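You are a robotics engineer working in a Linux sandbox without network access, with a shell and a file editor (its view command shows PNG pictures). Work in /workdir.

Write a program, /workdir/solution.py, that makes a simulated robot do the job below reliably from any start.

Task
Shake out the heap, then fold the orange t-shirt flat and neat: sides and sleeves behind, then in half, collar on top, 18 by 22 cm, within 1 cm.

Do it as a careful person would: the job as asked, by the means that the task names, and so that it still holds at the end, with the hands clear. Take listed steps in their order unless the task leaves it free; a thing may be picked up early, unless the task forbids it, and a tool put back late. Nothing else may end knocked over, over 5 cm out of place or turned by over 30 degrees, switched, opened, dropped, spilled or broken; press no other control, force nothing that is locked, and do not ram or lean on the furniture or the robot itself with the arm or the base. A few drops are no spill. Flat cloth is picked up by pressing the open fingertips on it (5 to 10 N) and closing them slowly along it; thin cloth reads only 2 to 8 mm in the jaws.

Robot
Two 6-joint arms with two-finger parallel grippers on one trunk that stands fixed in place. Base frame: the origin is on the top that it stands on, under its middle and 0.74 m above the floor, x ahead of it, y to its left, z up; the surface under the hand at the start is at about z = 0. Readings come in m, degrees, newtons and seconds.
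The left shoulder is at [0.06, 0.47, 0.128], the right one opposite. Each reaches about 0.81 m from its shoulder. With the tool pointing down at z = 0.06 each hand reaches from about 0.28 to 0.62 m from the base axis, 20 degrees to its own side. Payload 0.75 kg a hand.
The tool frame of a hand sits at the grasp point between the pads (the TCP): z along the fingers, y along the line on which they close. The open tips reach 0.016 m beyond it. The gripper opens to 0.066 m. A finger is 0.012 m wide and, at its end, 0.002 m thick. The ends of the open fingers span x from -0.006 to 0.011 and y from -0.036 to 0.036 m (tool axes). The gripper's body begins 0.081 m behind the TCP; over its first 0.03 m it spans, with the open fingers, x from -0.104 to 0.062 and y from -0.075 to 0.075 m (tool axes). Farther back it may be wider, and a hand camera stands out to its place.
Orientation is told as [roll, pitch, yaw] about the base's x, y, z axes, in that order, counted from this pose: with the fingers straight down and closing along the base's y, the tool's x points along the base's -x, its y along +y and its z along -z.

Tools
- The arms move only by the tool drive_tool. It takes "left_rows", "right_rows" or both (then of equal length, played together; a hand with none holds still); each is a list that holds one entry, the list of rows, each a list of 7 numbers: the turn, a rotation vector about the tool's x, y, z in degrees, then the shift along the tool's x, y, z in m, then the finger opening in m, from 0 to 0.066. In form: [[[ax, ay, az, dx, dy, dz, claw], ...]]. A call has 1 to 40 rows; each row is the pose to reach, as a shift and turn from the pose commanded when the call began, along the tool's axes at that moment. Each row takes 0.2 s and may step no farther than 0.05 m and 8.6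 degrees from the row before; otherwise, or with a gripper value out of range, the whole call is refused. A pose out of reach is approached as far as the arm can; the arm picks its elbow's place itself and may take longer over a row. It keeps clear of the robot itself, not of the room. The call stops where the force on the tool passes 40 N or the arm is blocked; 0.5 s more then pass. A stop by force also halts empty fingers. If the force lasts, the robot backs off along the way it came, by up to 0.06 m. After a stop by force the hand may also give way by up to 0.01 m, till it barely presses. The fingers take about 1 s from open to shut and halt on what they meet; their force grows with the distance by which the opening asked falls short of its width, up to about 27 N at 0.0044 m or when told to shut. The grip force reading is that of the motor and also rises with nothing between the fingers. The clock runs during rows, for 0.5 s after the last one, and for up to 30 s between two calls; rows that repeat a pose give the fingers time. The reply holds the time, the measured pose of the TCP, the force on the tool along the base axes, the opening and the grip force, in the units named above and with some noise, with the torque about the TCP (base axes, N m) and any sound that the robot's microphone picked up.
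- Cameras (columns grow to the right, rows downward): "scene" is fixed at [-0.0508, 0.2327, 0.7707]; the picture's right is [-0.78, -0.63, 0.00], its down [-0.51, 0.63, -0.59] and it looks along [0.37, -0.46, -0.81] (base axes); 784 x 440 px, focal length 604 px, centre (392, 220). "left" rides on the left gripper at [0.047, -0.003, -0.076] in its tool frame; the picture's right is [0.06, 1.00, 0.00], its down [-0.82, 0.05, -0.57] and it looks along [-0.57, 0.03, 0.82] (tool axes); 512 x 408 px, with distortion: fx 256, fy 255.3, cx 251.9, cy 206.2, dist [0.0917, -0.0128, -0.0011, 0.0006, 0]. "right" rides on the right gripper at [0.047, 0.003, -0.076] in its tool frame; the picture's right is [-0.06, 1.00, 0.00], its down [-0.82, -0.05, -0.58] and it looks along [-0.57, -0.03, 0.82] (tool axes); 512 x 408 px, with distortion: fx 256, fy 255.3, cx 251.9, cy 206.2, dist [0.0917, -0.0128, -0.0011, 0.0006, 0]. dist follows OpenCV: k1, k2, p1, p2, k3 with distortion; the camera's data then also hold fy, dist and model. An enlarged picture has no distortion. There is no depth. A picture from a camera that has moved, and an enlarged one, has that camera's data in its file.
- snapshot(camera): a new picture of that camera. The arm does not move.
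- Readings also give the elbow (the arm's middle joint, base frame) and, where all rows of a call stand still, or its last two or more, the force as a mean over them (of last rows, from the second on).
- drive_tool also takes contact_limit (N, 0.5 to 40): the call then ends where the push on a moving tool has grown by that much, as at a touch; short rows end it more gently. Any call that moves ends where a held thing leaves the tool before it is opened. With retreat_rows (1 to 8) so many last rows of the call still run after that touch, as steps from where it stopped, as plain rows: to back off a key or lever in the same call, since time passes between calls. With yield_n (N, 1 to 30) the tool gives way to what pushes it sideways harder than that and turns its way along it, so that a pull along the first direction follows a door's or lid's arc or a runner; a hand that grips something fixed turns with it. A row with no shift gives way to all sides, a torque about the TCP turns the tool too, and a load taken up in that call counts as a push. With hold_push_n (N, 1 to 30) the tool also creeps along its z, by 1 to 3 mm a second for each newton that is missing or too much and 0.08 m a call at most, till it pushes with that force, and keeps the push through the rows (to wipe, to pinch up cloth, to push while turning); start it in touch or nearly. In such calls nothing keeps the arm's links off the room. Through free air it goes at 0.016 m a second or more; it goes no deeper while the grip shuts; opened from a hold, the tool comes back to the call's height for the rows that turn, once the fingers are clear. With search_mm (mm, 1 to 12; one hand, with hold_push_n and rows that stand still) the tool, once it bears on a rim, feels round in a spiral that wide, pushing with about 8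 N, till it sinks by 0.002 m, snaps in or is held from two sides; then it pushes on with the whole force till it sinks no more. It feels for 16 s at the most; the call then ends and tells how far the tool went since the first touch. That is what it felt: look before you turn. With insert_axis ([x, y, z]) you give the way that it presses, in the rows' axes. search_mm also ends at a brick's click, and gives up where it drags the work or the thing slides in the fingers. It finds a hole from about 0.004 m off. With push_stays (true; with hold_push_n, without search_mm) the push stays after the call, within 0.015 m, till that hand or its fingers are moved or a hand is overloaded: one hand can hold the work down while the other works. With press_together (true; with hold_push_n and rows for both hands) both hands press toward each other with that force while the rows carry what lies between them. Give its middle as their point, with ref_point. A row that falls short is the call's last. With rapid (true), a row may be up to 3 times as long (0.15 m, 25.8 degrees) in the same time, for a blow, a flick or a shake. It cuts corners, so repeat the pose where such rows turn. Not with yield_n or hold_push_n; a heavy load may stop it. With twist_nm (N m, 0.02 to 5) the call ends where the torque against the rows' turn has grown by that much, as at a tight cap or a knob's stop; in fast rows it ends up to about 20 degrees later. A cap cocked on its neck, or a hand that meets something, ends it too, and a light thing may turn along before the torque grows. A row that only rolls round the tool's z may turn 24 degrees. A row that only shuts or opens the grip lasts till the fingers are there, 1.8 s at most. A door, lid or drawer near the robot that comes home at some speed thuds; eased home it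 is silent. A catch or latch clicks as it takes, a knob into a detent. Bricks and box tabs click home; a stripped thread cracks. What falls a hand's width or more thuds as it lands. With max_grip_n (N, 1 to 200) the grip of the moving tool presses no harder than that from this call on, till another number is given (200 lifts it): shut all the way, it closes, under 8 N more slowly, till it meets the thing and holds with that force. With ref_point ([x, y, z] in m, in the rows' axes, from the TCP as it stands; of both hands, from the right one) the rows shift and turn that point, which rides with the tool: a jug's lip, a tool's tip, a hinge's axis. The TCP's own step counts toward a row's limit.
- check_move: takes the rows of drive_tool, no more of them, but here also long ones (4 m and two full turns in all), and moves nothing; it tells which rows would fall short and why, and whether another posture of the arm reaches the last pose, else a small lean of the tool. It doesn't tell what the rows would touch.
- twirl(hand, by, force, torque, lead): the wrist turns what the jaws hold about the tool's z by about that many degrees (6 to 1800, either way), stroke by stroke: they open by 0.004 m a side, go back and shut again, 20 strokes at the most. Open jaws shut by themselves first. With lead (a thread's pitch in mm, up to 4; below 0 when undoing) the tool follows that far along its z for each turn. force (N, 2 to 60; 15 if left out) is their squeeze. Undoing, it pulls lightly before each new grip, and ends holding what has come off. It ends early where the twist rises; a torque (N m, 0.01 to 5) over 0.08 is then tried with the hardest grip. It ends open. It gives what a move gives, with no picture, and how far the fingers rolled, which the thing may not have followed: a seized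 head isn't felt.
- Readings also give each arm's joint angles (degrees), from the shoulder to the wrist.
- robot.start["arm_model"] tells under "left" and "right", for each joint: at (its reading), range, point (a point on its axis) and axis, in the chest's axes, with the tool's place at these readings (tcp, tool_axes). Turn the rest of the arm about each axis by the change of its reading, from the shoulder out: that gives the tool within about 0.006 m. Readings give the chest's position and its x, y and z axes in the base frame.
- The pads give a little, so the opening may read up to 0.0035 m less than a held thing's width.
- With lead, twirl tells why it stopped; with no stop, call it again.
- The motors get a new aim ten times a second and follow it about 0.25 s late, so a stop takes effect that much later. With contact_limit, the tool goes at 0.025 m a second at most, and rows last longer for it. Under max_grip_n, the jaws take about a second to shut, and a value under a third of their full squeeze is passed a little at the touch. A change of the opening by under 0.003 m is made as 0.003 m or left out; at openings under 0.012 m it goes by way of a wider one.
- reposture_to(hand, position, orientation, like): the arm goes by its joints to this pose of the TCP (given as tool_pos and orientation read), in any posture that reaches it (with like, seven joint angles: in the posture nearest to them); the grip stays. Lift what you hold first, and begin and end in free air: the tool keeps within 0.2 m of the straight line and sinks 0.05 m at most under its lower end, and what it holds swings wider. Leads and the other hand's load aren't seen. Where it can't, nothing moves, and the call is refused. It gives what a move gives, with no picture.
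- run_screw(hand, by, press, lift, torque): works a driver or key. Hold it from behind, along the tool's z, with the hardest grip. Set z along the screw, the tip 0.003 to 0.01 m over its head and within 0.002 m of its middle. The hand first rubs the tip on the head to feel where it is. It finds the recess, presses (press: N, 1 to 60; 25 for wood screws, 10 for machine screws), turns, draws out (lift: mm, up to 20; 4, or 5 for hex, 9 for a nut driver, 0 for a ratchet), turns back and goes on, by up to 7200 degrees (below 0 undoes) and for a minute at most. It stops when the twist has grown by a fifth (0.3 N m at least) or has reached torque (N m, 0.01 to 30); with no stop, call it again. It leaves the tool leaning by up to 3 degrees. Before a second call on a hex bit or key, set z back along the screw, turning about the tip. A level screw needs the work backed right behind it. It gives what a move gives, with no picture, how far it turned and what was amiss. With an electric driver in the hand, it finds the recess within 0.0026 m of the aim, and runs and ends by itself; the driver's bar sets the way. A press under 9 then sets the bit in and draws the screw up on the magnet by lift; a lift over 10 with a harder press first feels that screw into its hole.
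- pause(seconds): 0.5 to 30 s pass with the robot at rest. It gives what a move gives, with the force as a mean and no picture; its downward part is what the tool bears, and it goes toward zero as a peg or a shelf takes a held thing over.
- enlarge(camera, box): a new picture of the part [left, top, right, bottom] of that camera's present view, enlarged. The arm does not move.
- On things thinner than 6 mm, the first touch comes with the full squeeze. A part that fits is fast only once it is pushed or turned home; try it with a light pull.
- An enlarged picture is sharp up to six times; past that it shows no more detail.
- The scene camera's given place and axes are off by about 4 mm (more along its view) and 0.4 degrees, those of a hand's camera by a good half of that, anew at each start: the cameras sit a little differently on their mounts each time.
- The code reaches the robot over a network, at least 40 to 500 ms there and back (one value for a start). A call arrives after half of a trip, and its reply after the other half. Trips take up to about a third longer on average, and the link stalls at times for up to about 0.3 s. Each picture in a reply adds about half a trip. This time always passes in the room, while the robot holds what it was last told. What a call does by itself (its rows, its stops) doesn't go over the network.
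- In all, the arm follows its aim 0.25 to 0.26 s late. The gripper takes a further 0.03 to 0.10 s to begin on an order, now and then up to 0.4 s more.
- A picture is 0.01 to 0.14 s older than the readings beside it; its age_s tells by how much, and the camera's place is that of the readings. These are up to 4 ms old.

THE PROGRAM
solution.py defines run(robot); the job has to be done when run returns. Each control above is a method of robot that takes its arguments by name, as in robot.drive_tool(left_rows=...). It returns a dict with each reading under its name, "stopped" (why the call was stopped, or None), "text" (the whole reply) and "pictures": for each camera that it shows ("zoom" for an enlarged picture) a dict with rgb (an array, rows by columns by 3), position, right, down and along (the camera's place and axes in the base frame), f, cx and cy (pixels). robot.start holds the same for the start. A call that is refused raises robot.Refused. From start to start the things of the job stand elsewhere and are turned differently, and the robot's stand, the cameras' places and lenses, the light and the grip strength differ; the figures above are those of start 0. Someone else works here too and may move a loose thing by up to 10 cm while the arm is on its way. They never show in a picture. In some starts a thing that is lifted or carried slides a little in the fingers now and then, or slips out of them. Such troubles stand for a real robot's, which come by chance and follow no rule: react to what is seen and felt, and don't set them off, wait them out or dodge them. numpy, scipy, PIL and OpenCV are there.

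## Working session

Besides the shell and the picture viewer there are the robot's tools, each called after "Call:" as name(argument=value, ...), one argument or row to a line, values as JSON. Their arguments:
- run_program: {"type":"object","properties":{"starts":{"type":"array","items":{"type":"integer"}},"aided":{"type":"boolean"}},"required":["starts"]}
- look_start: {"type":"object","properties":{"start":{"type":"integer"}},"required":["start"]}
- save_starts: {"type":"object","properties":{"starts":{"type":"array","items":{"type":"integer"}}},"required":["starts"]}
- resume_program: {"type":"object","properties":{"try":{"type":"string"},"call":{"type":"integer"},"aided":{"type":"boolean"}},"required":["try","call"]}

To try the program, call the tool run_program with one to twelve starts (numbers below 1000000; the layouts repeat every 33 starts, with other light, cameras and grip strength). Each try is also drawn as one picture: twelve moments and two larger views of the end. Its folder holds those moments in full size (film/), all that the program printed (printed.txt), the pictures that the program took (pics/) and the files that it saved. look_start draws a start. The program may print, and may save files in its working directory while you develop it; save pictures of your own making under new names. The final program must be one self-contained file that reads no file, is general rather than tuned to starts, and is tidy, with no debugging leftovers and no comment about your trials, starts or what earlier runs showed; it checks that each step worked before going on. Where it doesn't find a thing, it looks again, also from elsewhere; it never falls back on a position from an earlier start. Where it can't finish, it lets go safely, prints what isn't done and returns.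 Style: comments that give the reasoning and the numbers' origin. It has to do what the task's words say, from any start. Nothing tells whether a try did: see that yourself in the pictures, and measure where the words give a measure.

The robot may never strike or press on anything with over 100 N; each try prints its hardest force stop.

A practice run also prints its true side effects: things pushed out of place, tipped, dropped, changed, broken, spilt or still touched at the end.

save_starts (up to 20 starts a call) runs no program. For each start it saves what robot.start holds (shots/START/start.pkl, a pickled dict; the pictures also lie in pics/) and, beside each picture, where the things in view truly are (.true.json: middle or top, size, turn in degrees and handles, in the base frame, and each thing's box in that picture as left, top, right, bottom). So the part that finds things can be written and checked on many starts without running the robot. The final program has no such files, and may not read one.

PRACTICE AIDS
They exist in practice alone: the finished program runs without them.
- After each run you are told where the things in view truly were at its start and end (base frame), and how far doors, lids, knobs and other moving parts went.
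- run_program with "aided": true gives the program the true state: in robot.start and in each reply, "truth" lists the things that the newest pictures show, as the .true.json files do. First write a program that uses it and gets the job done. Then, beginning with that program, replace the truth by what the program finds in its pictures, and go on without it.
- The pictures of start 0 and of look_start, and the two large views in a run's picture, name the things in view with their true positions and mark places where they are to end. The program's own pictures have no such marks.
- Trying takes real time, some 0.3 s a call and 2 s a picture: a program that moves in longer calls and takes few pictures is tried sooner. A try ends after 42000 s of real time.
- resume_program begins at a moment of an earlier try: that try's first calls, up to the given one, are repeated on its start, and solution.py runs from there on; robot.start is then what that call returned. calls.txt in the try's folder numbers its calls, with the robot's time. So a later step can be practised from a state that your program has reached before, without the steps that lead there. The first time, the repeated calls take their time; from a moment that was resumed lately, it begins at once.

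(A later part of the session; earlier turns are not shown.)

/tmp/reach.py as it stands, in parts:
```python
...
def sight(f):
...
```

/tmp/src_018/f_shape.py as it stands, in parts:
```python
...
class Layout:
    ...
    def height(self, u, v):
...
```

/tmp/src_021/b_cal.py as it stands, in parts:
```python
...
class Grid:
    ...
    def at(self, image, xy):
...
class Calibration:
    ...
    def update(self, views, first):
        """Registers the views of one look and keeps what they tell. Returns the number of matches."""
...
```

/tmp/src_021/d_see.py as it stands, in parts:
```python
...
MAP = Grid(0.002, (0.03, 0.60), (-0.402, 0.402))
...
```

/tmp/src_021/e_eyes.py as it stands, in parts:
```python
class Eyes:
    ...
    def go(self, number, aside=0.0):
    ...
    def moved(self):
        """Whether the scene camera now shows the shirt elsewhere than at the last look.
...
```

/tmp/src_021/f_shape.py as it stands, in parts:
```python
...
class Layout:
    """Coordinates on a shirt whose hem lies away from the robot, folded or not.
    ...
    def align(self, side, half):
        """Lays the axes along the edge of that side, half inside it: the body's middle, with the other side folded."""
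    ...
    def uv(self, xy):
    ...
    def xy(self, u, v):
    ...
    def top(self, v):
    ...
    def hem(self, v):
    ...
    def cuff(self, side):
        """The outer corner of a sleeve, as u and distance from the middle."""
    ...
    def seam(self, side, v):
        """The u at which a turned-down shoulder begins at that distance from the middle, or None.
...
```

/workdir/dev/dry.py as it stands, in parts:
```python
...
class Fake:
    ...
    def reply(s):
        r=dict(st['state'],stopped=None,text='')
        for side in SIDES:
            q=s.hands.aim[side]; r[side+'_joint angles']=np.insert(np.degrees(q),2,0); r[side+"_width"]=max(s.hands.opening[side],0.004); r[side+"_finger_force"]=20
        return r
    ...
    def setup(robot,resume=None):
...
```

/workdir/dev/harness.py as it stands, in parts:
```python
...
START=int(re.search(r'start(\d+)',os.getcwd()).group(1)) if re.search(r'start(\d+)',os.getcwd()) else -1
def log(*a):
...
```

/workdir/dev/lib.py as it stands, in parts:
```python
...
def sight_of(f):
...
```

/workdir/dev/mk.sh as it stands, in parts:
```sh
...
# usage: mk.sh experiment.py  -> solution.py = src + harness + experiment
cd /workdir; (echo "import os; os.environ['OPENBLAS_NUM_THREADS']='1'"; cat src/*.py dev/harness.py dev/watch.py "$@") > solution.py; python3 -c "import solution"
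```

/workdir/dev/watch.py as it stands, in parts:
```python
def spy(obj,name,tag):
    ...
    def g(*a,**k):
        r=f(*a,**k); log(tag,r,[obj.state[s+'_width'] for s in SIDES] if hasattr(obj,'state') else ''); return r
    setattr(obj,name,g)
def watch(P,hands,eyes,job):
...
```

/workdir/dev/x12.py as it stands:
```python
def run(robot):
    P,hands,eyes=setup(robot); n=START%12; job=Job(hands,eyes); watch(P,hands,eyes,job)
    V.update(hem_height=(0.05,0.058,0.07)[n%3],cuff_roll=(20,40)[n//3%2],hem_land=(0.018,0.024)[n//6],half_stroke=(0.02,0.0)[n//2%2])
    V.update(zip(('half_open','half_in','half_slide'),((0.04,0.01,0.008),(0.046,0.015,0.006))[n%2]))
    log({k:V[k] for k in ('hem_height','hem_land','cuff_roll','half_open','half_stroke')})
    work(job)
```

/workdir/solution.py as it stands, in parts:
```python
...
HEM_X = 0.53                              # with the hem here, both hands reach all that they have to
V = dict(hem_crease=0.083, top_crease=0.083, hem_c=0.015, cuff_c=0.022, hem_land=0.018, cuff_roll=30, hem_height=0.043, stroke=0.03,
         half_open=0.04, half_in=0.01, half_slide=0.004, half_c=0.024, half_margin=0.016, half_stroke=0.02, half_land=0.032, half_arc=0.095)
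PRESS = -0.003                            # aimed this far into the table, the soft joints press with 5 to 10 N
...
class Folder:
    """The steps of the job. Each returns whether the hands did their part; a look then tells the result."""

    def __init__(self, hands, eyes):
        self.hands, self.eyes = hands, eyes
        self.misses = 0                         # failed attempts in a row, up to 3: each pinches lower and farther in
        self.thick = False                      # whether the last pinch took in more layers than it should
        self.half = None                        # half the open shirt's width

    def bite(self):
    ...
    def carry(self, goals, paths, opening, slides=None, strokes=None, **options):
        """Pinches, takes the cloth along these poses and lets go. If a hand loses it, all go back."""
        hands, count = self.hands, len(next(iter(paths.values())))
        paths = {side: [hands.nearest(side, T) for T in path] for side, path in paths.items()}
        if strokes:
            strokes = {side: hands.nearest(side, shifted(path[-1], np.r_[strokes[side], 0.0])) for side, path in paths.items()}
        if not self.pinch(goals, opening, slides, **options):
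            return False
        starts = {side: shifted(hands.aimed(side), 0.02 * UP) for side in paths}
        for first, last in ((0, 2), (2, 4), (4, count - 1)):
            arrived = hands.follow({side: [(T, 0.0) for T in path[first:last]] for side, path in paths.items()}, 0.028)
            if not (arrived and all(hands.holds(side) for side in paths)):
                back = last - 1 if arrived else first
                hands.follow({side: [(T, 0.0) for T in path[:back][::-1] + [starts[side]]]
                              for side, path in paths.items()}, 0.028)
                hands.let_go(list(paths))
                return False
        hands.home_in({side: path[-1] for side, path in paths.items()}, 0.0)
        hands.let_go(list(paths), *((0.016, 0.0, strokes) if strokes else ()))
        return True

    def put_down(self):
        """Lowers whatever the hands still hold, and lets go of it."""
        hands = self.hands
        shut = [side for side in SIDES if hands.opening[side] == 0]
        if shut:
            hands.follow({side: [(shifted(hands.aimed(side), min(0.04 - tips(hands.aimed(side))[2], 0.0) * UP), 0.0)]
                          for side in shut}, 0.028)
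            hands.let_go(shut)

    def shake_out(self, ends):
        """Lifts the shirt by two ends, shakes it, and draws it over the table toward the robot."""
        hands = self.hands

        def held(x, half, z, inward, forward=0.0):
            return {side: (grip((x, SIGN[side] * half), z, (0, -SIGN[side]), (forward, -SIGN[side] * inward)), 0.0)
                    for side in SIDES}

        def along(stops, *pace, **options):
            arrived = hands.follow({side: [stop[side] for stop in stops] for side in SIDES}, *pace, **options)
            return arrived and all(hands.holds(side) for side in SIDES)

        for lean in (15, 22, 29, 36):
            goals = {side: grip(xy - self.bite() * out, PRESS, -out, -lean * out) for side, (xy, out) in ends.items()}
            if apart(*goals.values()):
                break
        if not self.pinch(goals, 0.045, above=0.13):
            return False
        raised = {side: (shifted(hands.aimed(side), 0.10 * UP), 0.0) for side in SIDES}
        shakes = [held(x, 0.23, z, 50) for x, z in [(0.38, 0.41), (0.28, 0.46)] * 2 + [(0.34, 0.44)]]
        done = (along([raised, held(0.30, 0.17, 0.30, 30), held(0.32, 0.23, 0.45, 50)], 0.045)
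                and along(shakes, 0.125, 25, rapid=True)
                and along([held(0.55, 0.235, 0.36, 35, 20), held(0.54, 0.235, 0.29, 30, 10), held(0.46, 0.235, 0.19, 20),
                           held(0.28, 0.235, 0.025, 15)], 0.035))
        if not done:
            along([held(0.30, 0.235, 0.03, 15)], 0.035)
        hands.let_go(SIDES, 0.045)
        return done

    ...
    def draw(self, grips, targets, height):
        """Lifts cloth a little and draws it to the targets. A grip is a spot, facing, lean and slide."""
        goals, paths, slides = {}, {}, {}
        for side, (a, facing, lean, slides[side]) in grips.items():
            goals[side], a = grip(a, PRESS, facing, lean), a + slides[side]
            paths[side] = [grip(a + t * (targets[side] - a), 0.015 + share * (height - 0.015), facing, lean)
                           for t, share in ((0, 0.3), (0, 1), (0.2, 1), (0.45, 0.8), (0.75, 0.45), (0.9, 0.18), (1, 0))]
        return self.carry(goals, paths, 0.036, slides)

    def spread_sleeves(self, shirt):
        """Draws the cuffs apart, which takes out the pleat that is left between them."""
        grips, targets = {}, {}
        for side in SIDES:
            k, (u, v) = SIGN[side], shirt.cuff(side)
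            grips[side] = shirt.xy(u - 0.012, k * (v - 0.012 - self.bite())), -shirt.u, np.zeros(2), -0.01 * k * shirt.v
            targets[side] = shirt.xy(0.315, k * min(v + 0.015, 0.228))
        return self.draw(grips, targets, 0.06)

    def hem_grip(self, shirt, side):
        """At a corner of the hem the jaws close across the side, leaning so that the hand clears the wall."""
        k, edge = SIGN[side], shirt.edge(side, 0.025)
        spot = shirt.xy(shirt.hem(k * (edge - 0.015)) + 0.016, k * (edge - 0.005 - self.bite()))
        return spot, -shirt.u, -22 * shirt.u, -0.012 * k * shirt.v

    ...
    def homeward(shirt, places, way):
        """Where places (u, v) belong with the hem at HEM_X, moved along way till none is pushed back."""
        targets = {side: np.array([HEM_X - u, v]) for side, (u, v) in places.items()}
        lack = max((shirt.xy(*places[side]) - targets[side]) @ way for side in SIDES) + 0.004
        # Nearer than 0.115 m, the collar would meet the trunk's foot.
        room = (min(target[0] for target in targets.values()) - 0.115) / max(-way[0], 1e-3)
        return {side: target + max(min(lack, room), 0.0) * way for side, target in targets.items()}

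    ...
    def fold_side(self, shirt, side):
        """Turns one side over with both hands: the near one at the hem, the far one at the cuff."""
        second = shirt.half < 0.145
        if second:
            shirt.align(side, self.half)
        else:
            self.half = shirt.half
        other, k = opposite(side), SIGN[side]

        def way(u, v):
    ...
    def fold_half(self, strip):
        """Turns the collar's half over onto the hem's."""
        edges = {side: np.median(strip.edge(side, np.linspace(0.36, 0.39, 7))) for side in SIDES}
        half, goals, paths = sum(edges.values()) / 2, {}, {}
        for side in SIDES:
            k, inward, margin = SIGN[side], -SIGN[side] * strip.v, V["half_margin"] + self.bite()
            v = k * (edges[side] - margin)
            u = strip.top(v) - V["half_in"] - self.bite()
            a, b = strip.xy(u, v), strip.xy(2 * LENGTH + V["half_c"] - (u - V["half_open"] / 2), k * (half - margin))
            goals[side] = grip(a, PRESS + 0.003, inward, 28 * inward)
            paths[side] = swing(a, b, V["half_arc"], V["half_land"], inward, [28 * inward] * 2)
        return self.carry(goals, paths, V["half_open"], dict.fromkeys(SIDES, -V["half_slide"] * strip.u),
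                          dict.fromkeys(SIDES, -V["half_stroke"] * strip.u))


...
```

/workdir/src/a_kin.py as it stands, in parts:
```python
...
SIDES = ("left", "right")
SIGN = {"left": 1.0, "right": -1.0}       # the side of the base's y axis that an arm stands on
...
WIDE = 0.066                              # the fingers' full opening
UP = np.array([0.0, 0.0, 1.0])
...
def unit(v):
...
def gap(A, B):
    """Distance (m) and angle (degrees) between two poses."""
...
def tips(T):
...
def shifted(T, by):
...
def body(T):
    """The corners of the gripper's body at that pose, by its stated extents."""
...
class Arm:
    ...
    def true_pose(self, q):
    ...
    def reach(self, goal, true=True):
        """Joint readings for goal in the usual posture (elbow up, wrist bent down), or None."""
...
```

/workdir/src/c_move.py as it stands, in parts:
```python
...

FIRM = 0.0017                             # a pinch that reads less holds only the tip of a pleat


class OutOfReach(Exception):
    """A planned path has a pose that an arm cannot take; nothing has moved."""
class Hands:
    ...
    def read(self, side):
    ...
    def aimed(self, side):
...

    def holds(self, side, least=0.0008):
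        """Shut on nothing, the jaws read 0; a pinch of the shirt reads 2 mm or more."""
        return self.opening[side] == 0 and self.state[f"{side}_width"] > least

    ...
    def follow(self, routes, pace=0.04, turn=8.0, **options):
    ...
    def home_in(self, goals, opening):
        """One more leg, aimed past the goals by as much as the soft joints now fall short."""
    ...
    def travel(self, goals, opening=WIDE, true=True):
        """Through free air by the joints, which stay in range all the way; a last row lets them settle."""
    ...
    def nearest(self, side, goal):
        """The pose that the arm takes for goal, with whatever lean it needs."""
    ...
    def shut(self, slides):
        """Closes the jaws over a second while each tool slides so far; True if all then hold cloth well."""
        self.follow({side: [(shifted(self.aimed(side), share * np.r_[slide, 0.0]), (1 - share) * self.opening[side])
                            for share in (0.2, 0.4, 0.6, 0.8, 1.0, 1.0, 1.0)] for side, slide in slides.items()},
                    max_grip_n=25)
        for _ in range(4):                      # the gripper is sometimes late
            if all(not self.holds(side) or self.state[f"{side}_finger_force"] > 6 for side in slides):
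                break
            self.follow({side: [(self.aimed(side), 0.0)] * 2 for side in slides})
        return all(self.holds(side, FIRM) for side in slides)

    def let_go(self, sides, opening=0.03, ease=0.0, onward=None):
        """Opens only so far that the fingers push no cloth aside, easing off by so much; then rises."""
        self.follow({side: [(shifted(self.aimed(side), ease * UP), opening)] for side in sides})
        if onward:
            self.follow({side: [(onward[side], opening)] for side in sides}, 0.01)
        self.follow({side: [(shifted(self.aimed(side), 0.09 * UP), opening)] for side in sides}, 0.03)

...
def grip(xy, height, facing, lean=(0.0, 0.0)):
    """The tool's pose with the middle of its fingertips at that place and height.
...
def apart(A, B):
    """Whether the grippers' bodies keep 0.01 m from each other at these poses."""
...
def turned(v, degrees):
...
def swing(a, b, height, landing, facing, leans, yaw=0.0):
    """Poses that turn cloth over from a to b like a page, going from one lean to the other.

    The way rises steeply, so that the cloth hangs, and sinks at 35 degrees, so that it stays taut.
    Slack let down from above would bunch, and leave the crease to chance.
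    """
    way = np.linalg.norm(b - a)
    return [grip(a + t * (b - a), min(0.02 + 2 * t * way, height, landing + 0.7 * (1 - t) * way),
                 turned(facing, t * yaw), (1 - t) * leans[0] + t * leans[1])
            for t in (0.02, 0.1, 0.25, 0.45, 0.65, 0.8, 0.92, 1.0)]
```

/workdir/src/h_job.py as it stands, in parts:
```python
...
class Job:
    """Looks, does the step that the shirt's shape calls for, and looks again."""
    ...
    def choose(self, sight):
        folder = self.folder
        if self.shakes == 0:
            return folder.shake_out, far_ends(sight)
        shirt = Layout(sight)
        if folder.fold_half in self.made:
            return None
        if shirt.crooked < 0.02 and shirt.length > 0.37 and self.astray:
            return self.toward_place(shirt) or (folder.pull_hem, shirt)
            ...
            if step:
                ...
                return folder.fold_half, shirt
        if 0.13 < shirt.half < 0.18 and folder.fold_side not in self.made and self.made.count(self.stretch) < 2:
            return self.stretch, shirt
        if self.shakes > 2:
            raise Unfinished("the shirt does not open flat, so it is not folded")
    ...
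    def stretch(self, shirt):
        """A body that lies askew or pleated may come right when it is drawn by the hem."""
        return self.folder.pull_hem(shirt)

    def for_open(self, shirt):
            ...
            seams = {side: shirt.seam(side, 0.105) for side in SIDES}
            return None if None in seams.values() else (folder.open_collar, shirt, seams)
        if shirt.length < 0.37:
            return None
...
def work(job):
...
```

```bash
cd /workdir; cp -r src /tmp/src_022; cat > src/g_work.py <<'E'


# ---------------------------------------------------------------- the work

WIDTH, LENGTH, TOLERANCE = 0.18, 0.22, 0.01         # the packet that the task asks for
HEM_X = 0.53                              # with the hem here, both hands reach all that they have to
V = dict(hem_crease=0.091, top_crease=0.084, hem_c=0.015, cuff_c=0.022, hem_height=0.042, hem_land=0.024, drop=0.0,
         half_open=0.042, half_in=0.012, half_slide=0.007, half_c=0.016, half_margin=0.016, half_land=0.036, half_arc=0.085)


def opposite(side):
    return SIDES[side == "left"]


class Folder:
    """The steps of the job. Each returns whether the hands did their part; a look then tells the result."""

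    def __init__(self, hands, eyes):
        self.hands, self.eyes = hands, eyes
        self.misses = 0                         # failed attempts in a row, up to 3
        self.widths = {}                        # what the jaws read at the last pinch
        self.tilts = dict.fromkeys(SIDES, 7.0)  # degrees; see open_collar
        self.half = None                        # half the open shirt's width

    def bite(self):
        """After each miss the fingers go this much farther in from the edge."""
        return 0.003 * self.misses

    def press(self):
        """Aimed this far into the table, the soft joints press with 5 to 10 N."""
        return -0.003 - 0.001 * self.misses

    def pinch(self, goals, opening, slides=None, above=0.08, stand=0, stages=(0.0,), most=WIDE):
        """Sets the open fingertips on the cloth and shuts them. Lets go again unless all hold, and not too much."""
        hands, self.widths = self.hands, {}
        goals = {side: hands.nearest(side, T) for side, T in goals.items()}
        if not apart(*goals.values()):
            raise OutOfReach()
        # A leaning finger touches with its corner, 0.008 m from its middle.
        goals = {side: shifted(T, 0.008 * abs(T[2, 0]) * UP) for side, T in goals.items()}

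        def over(height):
            return {side: shifted(T, height * UP) for side, T in goals.items()}

        self.eyes.go(stand)
        # One arm travels at a time, as their ways may cross.
        down = (all(hands.travel({side: T}, opening) for side, T in over(above).items())
                and hands.follow({side: [(T, opening)] for side, T in over(0.028).items()}, 0.025)
                and all(hands.home_in(over(height), opening) for height in stages))
        if down and not self.eyes.moved():
            self.widths = hands.shut(slides or dict.fromkeys(SIDES, (0.0, 0.0)))
            if all(FIRM < width < most for width in self.widths.values()):
                return True
        hands.let_go(SIDES, opening, ease=0.012)
        return False

    def carry(self, goals, paths, opening, slides=None, strokes=None, **options):
        """Pinches, takes the cloth along these poses and lets go. If a hand loses it, both go back."""
        hands, count = self.hands, len(paths["left"])
        paths = {side: [hands.nearest(side, T) for T in path] for side, path in paths.items()}
        for side, stroke in (strokes or {}).items():
            hands.nearest(side, shifted(paths[side][-1], stroke))
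        if not self.pinch(goals, opening, slides, **options):
            return False
        starts = {side: shifted(hands.aimed(side), 0.02 * UP) for side in SIDES}
        for first, last in ((0, 2), (2, 4), (4, count - 1)):
            arrived = hands.follow({side: [(T, 0.0) for T in path[first:last]] for side, path in paths.items()}, 0.028)
            if not (arrived and all(hands.holds(side) for side in SIDES)):
                back = last - 1 if arrived else first
                hands.follow({side: [(T, 0.0) for T in path[:back][::-1] + [starts[side]]]
                              for side, path in paths.items()}, 0.028)
                hands.let_go(SIDES)
                return False
        hands.home_in({side: path[-1] for side, path in paths.items()}, 0.0)
        hands.let_go(SIDES, 0.016 if strokes else 0.03, strokes=strokes)
        return True

    def put_down(self):
        """Lowers whatever the hands still hold, and lets go of it."""
        hands = self.hands
        shut = [side for side in SIDES if hands.opening[side] == 0]
        if shut:
            hands.follow({side: [(shifted(hands.aimed(side), min(0.04 - tips(hands.aimed(side))[2], 0.0) * UP), 0.0)]
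                          for side in shut}, 0.028)
            hands.let_go(shut)

    def shake_out(self, ends):
        """Lifts the shirt by two ends, shakes it, and draws it over the table toward the robot."""
        hands = self.hands

        def held(x, half, z, inward, forward=0.0):
            return {side: (grip((x, SIGN[side] * half), z, (0, -SIGN[side]), (forward, -SIGN[side] * inward)), 0.0)
                    for side in SIDES}

        def along(stops, *pace, **options):
            arrived = hands.follow({side: [stop[side] for stop in stops] for side in SIDES}, *pace, **options)
            return arrived and all(hands.holds(side) for side in SIDES)

        for lean in (15, 22, 29, 36):
            goals = {side: grip(xy - self.bite() * out, self.press(), -out, -lean * out) for side, (xy, out) in ends.items()}
            if apart(*goals.values()):
                break
        if not self.pinch(goals, 0.045, above=0.13):
            return False
        raised = {side: (shifted(hands.aimed(side), 0.10 * UP), 0.0) for side in SIDES}
        shakes = [held(x, 0.23, z, 50) for x, z in [(0.38, 0.41), (0.28, 0.46)] * 2 + [(0.34, 0.44)]]
        done = (along([raised, held(0.30, 0.17, 0.30, 30), held(0.32, 0.23, 0.45, 50)], 0.045)
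                and along(shakes, 0.125, 25, rapid=True)
                and along([held(0.55, 0.235, 0.36, 35, 20), held(0.54, 0.235, 0.29, 30, 10), held(0.46, 0.235, 0.19, 20),
                           held(0.28, 0.235, 0.025, 15)], 0.035))
        if not done:
            along([held(0.30, 0.235, 0.03, 15)], 0.035)
        hands.let_go(SIDES, 0.045)
        return done

    def open_collar(self, shirt, seams):
        """Turns back the shoulders, which have fallen onto the body.

        The jaws straddle the seam, tilted so that one finger rests on the shoulder and the other
        passes over the body. Two layers read up to 3.3 mm: more means too little tilt, nothing too much.
        """
        goals, paths, most = {}, {}, 0.0033
        for side, u in seams.items():
            k, inward, tilt = SIGN[side], -SIGN[side] * shirt.v, self.tilts[side]
            a, b = shirt.xy(u + 0.022, k * 0.105), shirt.xy(0.395, k * 0.11)
            goals[side] = grip(a, 0.0025 + 0.023 * np.radians(tilt), inward, 20 * inward - tilt * shirt.u)
            paths[side] = swing(a, b, 0.07, 0.018, inward, [20 * inward] * 2)
        worked = self.carry(goals, paths, 0.046, stages=(0.006, 0.0), most=most if self.misses < 3 else WIDE)
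        for side, width in self.widths.items():
            self.tilts[side] += 1.5 * (width >= most) - 1.5 * (width <= FIRM)
        return worked

    def draw(self, grips, targets, height):
        """Lifts cloth a little and draws it to the targets. A grip is a spot, facing, lean and slide."""
        goals, paths, slides = {}, {}, {}
        for side, (a, facing, lean, slides[side]) in grips.items():
            goals[side], a = grip(a, self.press(), facing, lean), a + slides[side]
            paths[side] = [grip(a + t * (targets[side] - a), 0.015 + share * (height - 0.015), facing, lean)
                           for t, share in ((0, 0.3), (0, 1), (0.2, 1), (0.45, 0.8), (0.75, 0.45), (0.9, 0.18), (1, 0))]
        return self.carry(goals, paths, 0.036, slides)

    def spread_sleeves(self, shirt):
        """Draws the cuffs apart, which takes out the pleat that is left between them."""
        grips, targets = {}, {}
        for side in SIDES:
            k, (u, v) = SIGN[side], shirt.cuff(side)
            grips[side] = shirt.xy(u - 0.012, k * (v - 0.012 - self.bite())), -shirt.u, np.zeros(2), -0.01 * k * shirt.v
            targets[side] = shirt.xy(0.315, k * min(v + 0.015, 0.228))
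        return self.draw(grips, targets, 0.06)

    def hem_grip(self, shirt, side):
        """At a corner of the hem the jaws close across the side, leaning so that the hand clears the wall."""
        k, edge = SIGN[side], shirt.edge(side, 0.025)
        spot = shirt.xy(shirt.hem(k * (edge - 0.015)) + 0.016, k * (edge - 0.005 - self.bite()))
        return spot, -shirt.u, -22 * shirt.u, -0.012 * k * shirt.v

    @staticmethod
    def homeward(shirt, places, way):
        """Where places (u, v) belong with the hem at HEM_X, moved along way till none is pushed back."""
        targets = {side: np.array([HEM_X - u, v]) for side, (u, v) in places.items()}
        lack = max((shirt.xy(*places[side]) - targets[side]) @ way for side in SIDES) + 0.004
        # Nearer than 0.115 m, the collar would meet the trunk's foot.
        room = (min(target[0] for target in targets.values()) - 0.115) / max(-way[0], 1e-3)
        return {side: target + max(min(lack, room), 0.0) * way for side, target in targets.items()}

    def pull_hem(self, shirt):
        grips = {side: self.hem_grip(shirt, side) for side in SIDES}
        places = {side: shirt.uv(spot + 0.7 * slide) for side, (spot, _, _, slide) in grips.items()}
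        return self.draw(grips, self.homeward(shirt, places, -shirt.u), 0.03)

    def pull_shoulders(self, shirt):
        grips, places = {}, {}
        for side in SIDES:
            k = SIGN[side]
            v = min(0.15, shirt.edge(side, 0.33) - 0.02)
            u, facing = shirt.top(k * v) - 0.008 - self.bite(), unit(0.47 * shirt.u - k * shirt.v)
            grips[side] = shirt.xy(u, k * v), facing, 15 * facing, -0.008 * shirt.u
            places[side] = max(u - 0.008, 0.378), k * (v + 0.004)
        return self.draw(grips, self.homeward(shirt, places, shirt.u), 0.06)

    def fold_side(self, shirt, side):
        """Turns one side over with both hands: the near one at the hem, the far one at the cuff."""
        second = shirt.half < 0.145
        if second:
            shirt.align(side, self.half)
        else:
            self.half = shirt.half
        other, k = opposite(side), SIGN[side]

        def way(u, v):
            return u * shirt.u + k * v * shirt.v

        spot, facing, lean, slide = self.hem_grip(shirt, side)
        u, v = shirt.uv(spot) * [1, k]
        b = shirt.xy(u, k * (2 * V["hem_crease"] - v + V["hem_c"]))
        goals, slides = {side: grip(spot, self.press(), facing, lean)}, {side: slide}
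        paths = {side: swing(spot + slide, b, V["hem_height"], V["hem_land"], facing, [lean, lean])}

        out, into = turned(np.array([0.0, 1.0]), 40), turned(np.array([0.0, 1.0]), 130)
        spot = shirt.cuff(side) - (0.016 + self.bite()) * out + 0.006 * into
        u, v = spot + 0.012 * into
        a, b = shirt.xy(*spot * [1, k]), shirt.xy(u, k * (2 * V["top_crease"] - v + V["cuff_c"]))
        facing, slides[other] = way(*out), 0.008 * way(*into)
        for lean in (25, 30, 35, 40, 45):
            goals[other] = grip(a, self.press(), facing, lean * facing)
            q = self.hands.arms[other].reach(goals[other])
            if q is not None and gap(self.hands.arms[other].true_pose(q), goals[other])[1] < 1:
                break
        paths[other] = swing(a + slides[other], b, 0.55 * (v - V["top_crease"]), 0.034 if second else 0.024, facing,
                             [lean * facing, 40 * facing], -k * 90)
        strokes = {side: np.r_[way(0, -0.03), -V["drop"]], other: np.r_[-0.03 * facing, -V["drop"]]}
        return self.carry(goals, paths, 0.036, slides, strokes, stand=1)

    def fold_half(self, strip):
        """Turns the collar's half over onto the hem's."""
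        edges = {side: np.median(strip.edge(side, np.linspace(0.36, 0.39, 7))) for side in SIDES}
        half, goals, paths = sum(edges.values()) / 2, {}, {}
        for side in SIDES:
            k, inward, margin = SIGN[side], -SIGN[side] * strip.v, V["half_margin"] + self.bite()
            v = k * (edges[side] - margin)
            u = strip.top(v) - V["half_in"] - self.bite()
            a, b = strip.xy(u, v), strip.xy(2 * LENGTH + V["half_c"] - (u - V["half_open"] / 2), k * (half - margin))
            goals[side] = grip(a, self.press() + 0.003, inward, 28 * inward)
            paths[side] = swing(a, b, V["half_arc"], V["half_land"], inward, [28 * inward] * 2)
        return self.carry(goals, paths, V["half_open"], dict.fromkeys(SIDES, -V["half_slide"] * strip.u),
                          dict.fromkeys(SIDES, np.r_[-0.02 * strip.u, -V["drop"]]))
E
python3 - <<'E'
p='src/c_move.py'; s=open(p).read()
s=s.replace('''    def let_go(self, sides, opening=0.03, ease=0.0, onward=None):
        """Opens only so far that the fingers push no cloth aside, easing off by so much; then rises."""''','''    def let_go(self, sides, opening=0.03, ease=0.0, strokes=None):
        """Opens only so far that the fingers push no cloth aside, easing off by so much; then rises.

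        A stroke before that lays down the pleat which stood between the jaws.
        """''')
s=s.replace('''        if onward:
            self.follow({side: [(onward[side], opening)] for side in sides}, 0.01)
''','''        if strokes:
            self.follow({side: [(shifted(self.aimed(side), strokes[side]), opening)] for side in sides}, 0.01)
''')
s=s.replace('''while each tool slides so far; True if all then hold cloth well."""''','''while each tool slides so far; returns what they then read."""''')
s=s.replace("        return all(self.holds(side, FIRM) for side in slides)\n","        return {side: self.state[f\"{side}_width\"] for side in slides}\n")
s=s.replace('''    def holds(self, side, least=0.0008):''','''    def holds(self, side):''').replace('''self.state[f"{side}_width"] > least''','''self.state[f"{side}_width"] > 0.0008''')
s=s.replace('''FIRM = 0.0017                             # a pinch that reads less holds only the tip of a pleat
''','''FIRM = 0.0017                             # a pinch that reads less holds only the tip of a pleat
SAG = 0.012                               # the soft joints leave the tool this far below its aim
''')
s=s.replace('''    Slack let down from above would bunch, and leave the crease to chance.
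    """
    way = np.linalg.norm(b - a)
    return [grip(a + t * (b - a), min(0.02 + 2 * t * way, height, landing + 0.7 * (1 - t) * way),
''','''    Slack let down from above would bunch, and leave the crease to chance. All poses but the last,
    which the hands home in on, allow for the sag: a pleat that scrapes along would ruck the cloth below.
    """
    way = np.linalg.norm(b - a)
    return [grip(a + t * (b - a), min(0.008 + 2 * t * way, height, landing + 0.7 * (1 - t) * way) + SAG * (t < 1),
''')
open(p,'w').write(s)
p='src/f_shape.py'; s=open(p).read()
s+='''
    def rucked(self, side, seam):
        """Whether the body has a wrinkle just before the shoulder's seam, where a finger would catch it."""
        us, vs = np.meshgrid(np.arange(-0.07, -0.015, 0.002), np.arange(0.06, 0.125, 0.002))
        before = MAP.at(self.sight.height, self.xy(seam + us + 0.55 * (vs - 0.105), SIGN[side] * vs))
        return np.percentile(before, 85) - np.median(self.sight.height[self.sight.mask][self.cells[:, 0] < 0.11]) > 0.001
'''
open(p,'w').write(s)
p='src/h_job.py'; s=open(p).read()
s=s.replace('''        if 0.13 < shirt.half < 0.18 and folder.fold_side not in self.made and self.made.count(self.stretch) < 2:
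            return self.stretch, shirt
''','''        if 0.13 < shirt.half < 0.18 and not self.astray and folder.fold_side not in self.made and self.stretches() < 5:
            return self.stretch, shirt
''')
s=s.replace('''        """A body that lies askew or pleated may come right when it is drawn by the hem."""
        return self.folder.pull_hem(shirt)
''','''        """A body that lies askew or pleated comes right when it is drawn back and forth."""
        back = shirt.length > 0.37 and self.stretches() % 2
        return self.folder.pull_shoulders(shirt) if back else self.folder.pull_hem(shirt)

    def stretches(self):
        return self.made.count(self.stretch)
''')
s=s.replace('''            return None if None in seams.values() else (folder.open_collar, shirt, seams)
''','''            if None in seams.values():
                return None
            if self.stretches() == 0 and any(shirt.rucked(side, seams[side]) for side in SIDES):
                return self.stretch, shirt
            return folder.open_collar, shirt, seams
''')
open(p,'w').write(s)
p='dev/watch.py'; s=open(p).read()
s=s.replace("r=f(*a,**k); log(tag,r,","r=f(*a,**k); log(tag,min(r.values())>FIRM if isinstance(r,dict) else r,")
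open(p,'w').write(s)
E
cat > dev/x13.py <<'E'
def run(robot):
    P,hands,eyes=setup(robot); n=START%12; job=Job(hands,eyes); watch(P,hands,eyes,job)
    V.update(drop=(0.0,0.006)[n%2],half_arc=(0.085,0.12)[n//2%2])
    log({k:V[k] for k in ('drop','half_arc')})
    work(job)
E
sed -i 's/s\[side+"_width"\]//' dev/dry.py; sed -i 's/max(s.hands.opening\[side\],0.004)/max(s.hands.opening[side],0.003)/' dev/dry.py
python3 dev/dry.py dev/x13.py runs/021_start38/look*.pkl | cut -c1-120| tail -14; python3 - <<'E'
import sys; sys.path.insert(0,'/workdir/dev')
from lib import *
for d in sorted(glob.glob('runs/02[012]_start*')):
    f=sorted(glob.glob(d+'/look*open_collar.pkl'))[0]; L=Layout(sight_of(f))
    print(d[5:] if any(L.rucked(s,L.seam(s,0.105)) for s in SIDES) else '.',end=' ')
E
bash dev/mk.sh dev/x13.py
```

```text
STEP pull_hem half 0.156 len 0.427 crooked 0.004 at [0.479 0.006] turn -0.0 over 0.078 0.086 size [0.418 0.421] white 0 
STEP fold_sidel half 0.158 len 0.433 crooked 0.006 at [0.529 0.006] turn -2.2 over 0.084 0.073 size [0.416 0.426] white 
STEP fold_sider half 0.119 len 0.431 crooked 0.008 at [ 0.531 -0.027] turn -2.2 over 0.006 0.076 size [0.29  0.427] whit
STEP fold_half half 0.084 len 0.435 crooked 0.004 at [0.535 0.005] turn 0.0 over -0.0 0.007 size [0.17  0.432] white 0 r
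STEP end half 0.086 len 0.205 crooked 0.005 at [ 0.546 -0.001] turn 3.6 over 0.001 0.002 size [0.173 0.204] white 1508 r
The shirt is folded to 17.3 by 20.4 cm.
Not done: that is more than 1 cm off 18 by 22 cm.
0 ok 856 5.2
The shirt is folded to 17.3 by 20.4 cm.
Not done: that is more than 1 cm off 18 by 22 cm.
3 ok 859 5.0
The shirt is folded to 17.3 by 20.4 cm.
Not done: that is more than 1 cm off 18 by 22 cm.
5 ok 857 4.0
. . . . . . . . . . . . . . . . . . . . . . . . . . . 022_start52 . . . . . . . . 
```

Call:
run_program(
  starts=[37,52,56,61,62,63,64,66,67,69,70,71],
  aided=true,
)

```text
start 37: the program ran to its end; ended at 404 s after 246 calls; force stops 0; side effects: none; picture: runs/023_start37/film.png
truly, at the start (base frame, m): orange t-shirt middle [0.304, -0.003, 0.032], its own corners (two of the hem, then the upper outer ends) [[0.225, -0.01, 0.001], [0.297, 0.001, 0.001], [0.356, -0.1, 0.001], [0.247, 0.073, 0.001]], the middle of its top edge [0.388, -0.023, 0.005], 21% lying open
truly, at the end (base frame, m): orange t-shirt middle [0.409, -0.008, 0.016], its own corners (two of the hem, then the upper outer ends) [[0.526, 0.02, 0.013], [0.522, -0.026, 0.02], [0.378, 0.036, 0.016], [0.416, -0.063, 0.02]], the middle of its top edge [0.484, -0.007, 0.015], 25% lying open
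The shirt is folded to 16.8 by 21.2 cm.
Not done: that is more than 1 cm off 18 by 22 cm.

start 52: the program ran to its end; ended at 824 s after 562 calls; force stops 0; side effects: none; picture: runs/023_start52/film.png
truly, at the start (base frame, m): orange t-shirt middle [0.334, 0.101, 0.032], its own corners (two of the hem, then the upper outer ends) [[0.256, 0.117, 0.001], [0.329, 0.106, 0.001], [0.357, -0.007, 0.001], [0.301, 0.19, 0.001]], the middle of its top edge [0.41, 0.058, 0.005], 21% lying open
truly, at the end (base frame, m): orange t-shirt middle [0.262, -0.009, 0.007], its own corners (two of the hem, then the upper outer ends) [[0.436, 0.129, 0.012], [0.422, -0.179, 0.003], [0.243, -0.232, 0.01], [0.206, 0.233, 0.001]], the middle of its top edge [0.278, -0.001, 0.013], 64% lying open
Not done: the shirt does not open flat, so it is not folded.

start 56: the program ran to its end; ended at 964 s after 638 calls; force stops 0; side effects: none; picture: runs/023_start56/film.png
truly, at the start (base frame, m): orange t-shirt middle [0.333, 0.027, 0.032], its own corners (two of the hem, then the upper outer ends) [[0.256, 0.045, 0.001], [0.328, 0.032, 0.001], [0.354, -0.081, 0.001], [0.302, 0.116, 0.001]], the middle of its top edge [0.408, -0.018, 0.005], 21% lying open
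truly, at the end (base frame, m): orange t-shirt middle [0.38, 0.004, 0.005], its own corners (two of the hem, then the upper outer ends) [[0.597, 0.159, 0.002], [0.568, -0.149, 0.003], [0.272, -0.238, 0.008], [0.283, 0.247, 0.001]], the middle of its top edge [0.342, 0.002, 0.002], 76% lying open
Not done: the shirt is not folded; the step 'stretch' was as far as it got.

start 61: the program ran to its end; ended at 417 s after 230 calls; force stops 0; side effects: none; picture: runs/023_start61/film.png
truly, at the start (base frame, m): orange t-shirt middle [0.29, -0.021, 0.032], its own corners (two of the hem, then the upper outer ends) [[0.212, -0.035, 0.001], [0.283, -0.018, 0.001], [0.352, -0.112, 0.001], [0.225, 0.049, 0.001]], the middle of its top edge [0.376, -0.032, 0.005], 21% lying open
truly, at the end (base frame, m): orange t-shirt middle [0.422, 0.011, 0.016], its own corners (two of the hem, then the upper outer ends) [[0.521, 0.021, 0.01], [0.535, -0.004, 0.017], [0.41, 0.05, 0.016], [0.439, -0.015, 0.019]], the middle of its top edge [0.509, 0.001, 0.014], 24% lying open
The shirt is folded to 16.6 by 21.0 cm.
Not done: that is more than 1 cm off 18 by 22 cm.

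start 62: the program ran to its end; ended at 369 s after 230 calls; force stops 0; side effects: none; picture: runs/023_start62/film.png
truly, at the start (base frame, m): orange t-shirt middle [0.194, 0.043, 0.032], its own corners (two of the hem, then the upper outer ends) [[0.117, 0.022, 0.001], [0.187, 0.045, 0.001], [0.262, -0.044, 0.001], [0.125, 0.107, 0.001]], the middle of its top edge [0.281, 0.037, 0.005], 20% lying open
truly, at the end (base frame, m): orange t-shirt middle [0.414, 0.005, 0.016], its own corners (two of the hem, then the upper outer ends) [[0.532, 0.042, 0.014], [0.531, -0.009, 0.016], [0.388, 0.023, 0.021], [0.397, -0.039, 0.023]], the middle of its top edge [0.494, 0.015, 0.016], 25% lying open
The shirt is folded to 17.3 by 21.2 cm.

start 63: the program ran to its end; ended at 437 s after 277 calls; force stops 0; side effects: none; picture: runs/023_start63/film.png
truly, at the start (base frame, m): orange t-shirt middle [0.312, 0.037, 0.032], its own corners (two of the hem, then the upper outer ends) [[0.233, 0.046, 0.001], [0.306, 0.041, 0.001], [0.343, -0.07, 0.001], [0.271, 0.122, 0.001]], the middle of its top edge [0.39, -0.001, 0.005], 21% lying open
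truly, at the end (base frame, m): orange t-shirt middle [0.4, -0.002, 0.016], its own corners (two of the hem, then the upper outer ends) [[0.518, 0.017, 0.015], [0.519, -0.039, 0.027], [0.354, -0.001, 0.012], [0.406, 0.011, 0.005]], the middle of its top edge [0.477, -0.023, 0.015], 27% lying open
The shirt is folded to 17.7 by 21.8 cm.

start 64: the program ran to its end; ended at 388 s after 227 calls; force stops 0; side effects: none; picture: runs/023_start64/film.png
truly, at the start (base frame, m): orange t-shirt middle [0.287, 0.042, 0.032], its own corners (two of the hem, then the upper outer ends) [[0.208, 0.041, 0.001], [0.281, 0.046, 0.001], [0.332, -0.059, 0.001], [0.236, 0.122, 0.001]], the middle of its top edge [0.37, 0.015, 0.005], 21% lying open
truly, at the end (base frame, m): orange t-shirt middle [0.416, -0.003, 0.016], its own corners (two of the hem, then the upper outer ends) [[0.527, 0.019, 0.013], [0.525, -0.026, 0.019], [0.405, 0.043, 0.009], [0.415, -0.048, 0.013]], the middle of its top edge [0.498, -0.016, 0.015], 24% lying open
The shirt is folded to 16.7 by 21.3 cm.
Not done: that is more than 1 cm off 18 by 22 cm.

start 66: the program ran to its end; ended at 373 s after 255 calls; force stops 0; side effects: none; picture: runs/023_start66/film.png
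truly, at the start (base frame, m): orange t-shirt middle [0.208, -0.078, 0.032], its own corners (two of the hem, then the upper outer ends) [[0.128, -0.077, 0.001], [0.201, -0.074, 0.001], [0.249, -0.18, 0.001], [0.159, 0.003, 0.001]], the middle of its top edge [0.29, -0.107, 0.005], 21% lying open
truly, at the end (base frame, m): orange t-shirt middle [0.409, 0.004, 0.016], its own corners (two of the hem, then the upper outer ends) [[0.524, 0.034, 0.014], [0.533, -0.017, 0.019], [0.384, 0.052, 0.015], [0.401, -0.031, 0.016]], the middle of its top edge [0.47, -0.009, 0.021], 27% lying open
The shirt is folded to 17.6 by 21.6 cm.

start 67: the program ran to its end; ended at 402 s after 227 calls; force stops 0; side effects: none; picture: runs/023_start67/film.png
truly, at the start (base frame, m): orange t-shirt middle [0.302, 0.021, 0.032], its own corners (two of the hem, then the upper outer ends) [[0.228, -0.007, 0.001], [0.295, 0.022, 0.001], [0.379, -0.059, 0.001], [0.227, 0.078, 0.001]], the middle of its top edge [0.389, 0.024, 0.005], 21% lying open
truly, at the end (base frame, m): orange t-shirt middle [0.407, 0.002, 0.016], its own corners (two of the hem, then the upper outer ends) [[0.516, 0.014, 0.022], [0.524, -0.019, 0.014], [0.367, 0.02, 0.015], [0.402, -0.026, 0.013]], the middle of its top edge [0.487, -0.007, 0.012], 25% lying open
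The shirt is folded to 16.7 by 21.5 cm.
Not done: that is more than 1 cm off 18 by 22 cm.

start 69: the program ran to its end; ended at 401 s after 227 calls; force stops 0; side effects: none; picture: runs/023_start69/film.png
truly, at the start (base frame, m): orange t-shirt middle [0.303, 0.026, 0.032], its own corners (two of the hem, then the upper outer ends) [[0.227, 0.002, 0.001], [0.295, 0.027, 0.001], [0.375, -0.058, 0.001], [0.23, 0.087, 0.001]], the middle of its top edge [0.389, 0.024, 0.005], 21% lying open
truly, at the end (base frame, m): orange t-shirt middle [0.408, 0.001, 0.014], its own corners (two of the hem, then the upper outer ends) [[0.523, 0.025, 0.014], [0.521, -0.011, 0.021], [0.388, 0.05, 0.009], [0.402, -0.037, 0.014]], the middle of its top edge [0.488, 0.006, 0.008], 25% lying open
The shirt is folded to 17.5 by 21.5 cm.

start 70: the program ran to its end; ended at 400 s after 255 calls; force stops 0; side effects: none; picture: runs/023_start70/film.png
truly, at the start (base frame, m): orange t-shirt middle [0.304, -0.003, 0.032], its own corners (two of the hem, then the upper outer ends) [[0.225, -0.01, 0.001], [0.297, 0.001, 0.001], [0.356, -0.1, 0.001], [0.247, 0.073, 0.001]], the middle of its top edge [0.388, -0.023, 0.005], 21% lying open
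truly, at the end (base frame, m): orange t-shirt middle [0.415, -0.007, 0.016], its own corners (two of the hem, then the upper outer ends) [[0.525, 0.028, 0.01], [0.528, -0.017, 0.017], [0.406, -0.035, 0.014], [0.383, -0.012, 0.016]], the middle of its top edge [0.494, 0.001, 0.008], 25% lying open
The shirt is folded to 16.7 by 20.6 cm.
Not done: that is more than 1 cm off 18 by 22 cm.
Not done: the front with the collar is not seen on top.

start 71: the program ran to its end; ended at 452 s after 227 calls; force stops 0; side effects: none; picture: runs/023_start71/film.png
truly, at the start (base frame, m): orange t-shirt middle [0.22, 0.104, 0.032], its own corners (two of the hem, then the upper outer ends) [[0.144, 0.127, 0.001], [0.215, 0.109, 0.001], [0.232, -0.006, 0.001], [0.195, 0.195, 0.001]], the middle of its top edge [0.291, 0.054, 0.005], 20% lying open
truly, at the end (base frame, m): orange t-shirt middle [0.412, 0.002, 0.014], its own corners (two of the hem, then the upper outer ends) [[0.524, 0.024, 0.01], [0.519, -0.02, 0.017], [0.414, 0.04, 0.009], [0.404, -0.042, 0.015]], the middle of its top edge [0.49, 0.002, 0.014], 25% lying open
The shirt is folded to 16.9 by 21.2 cm.
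Not done: that is more than 1 cm off 18 by 22 cm.
```

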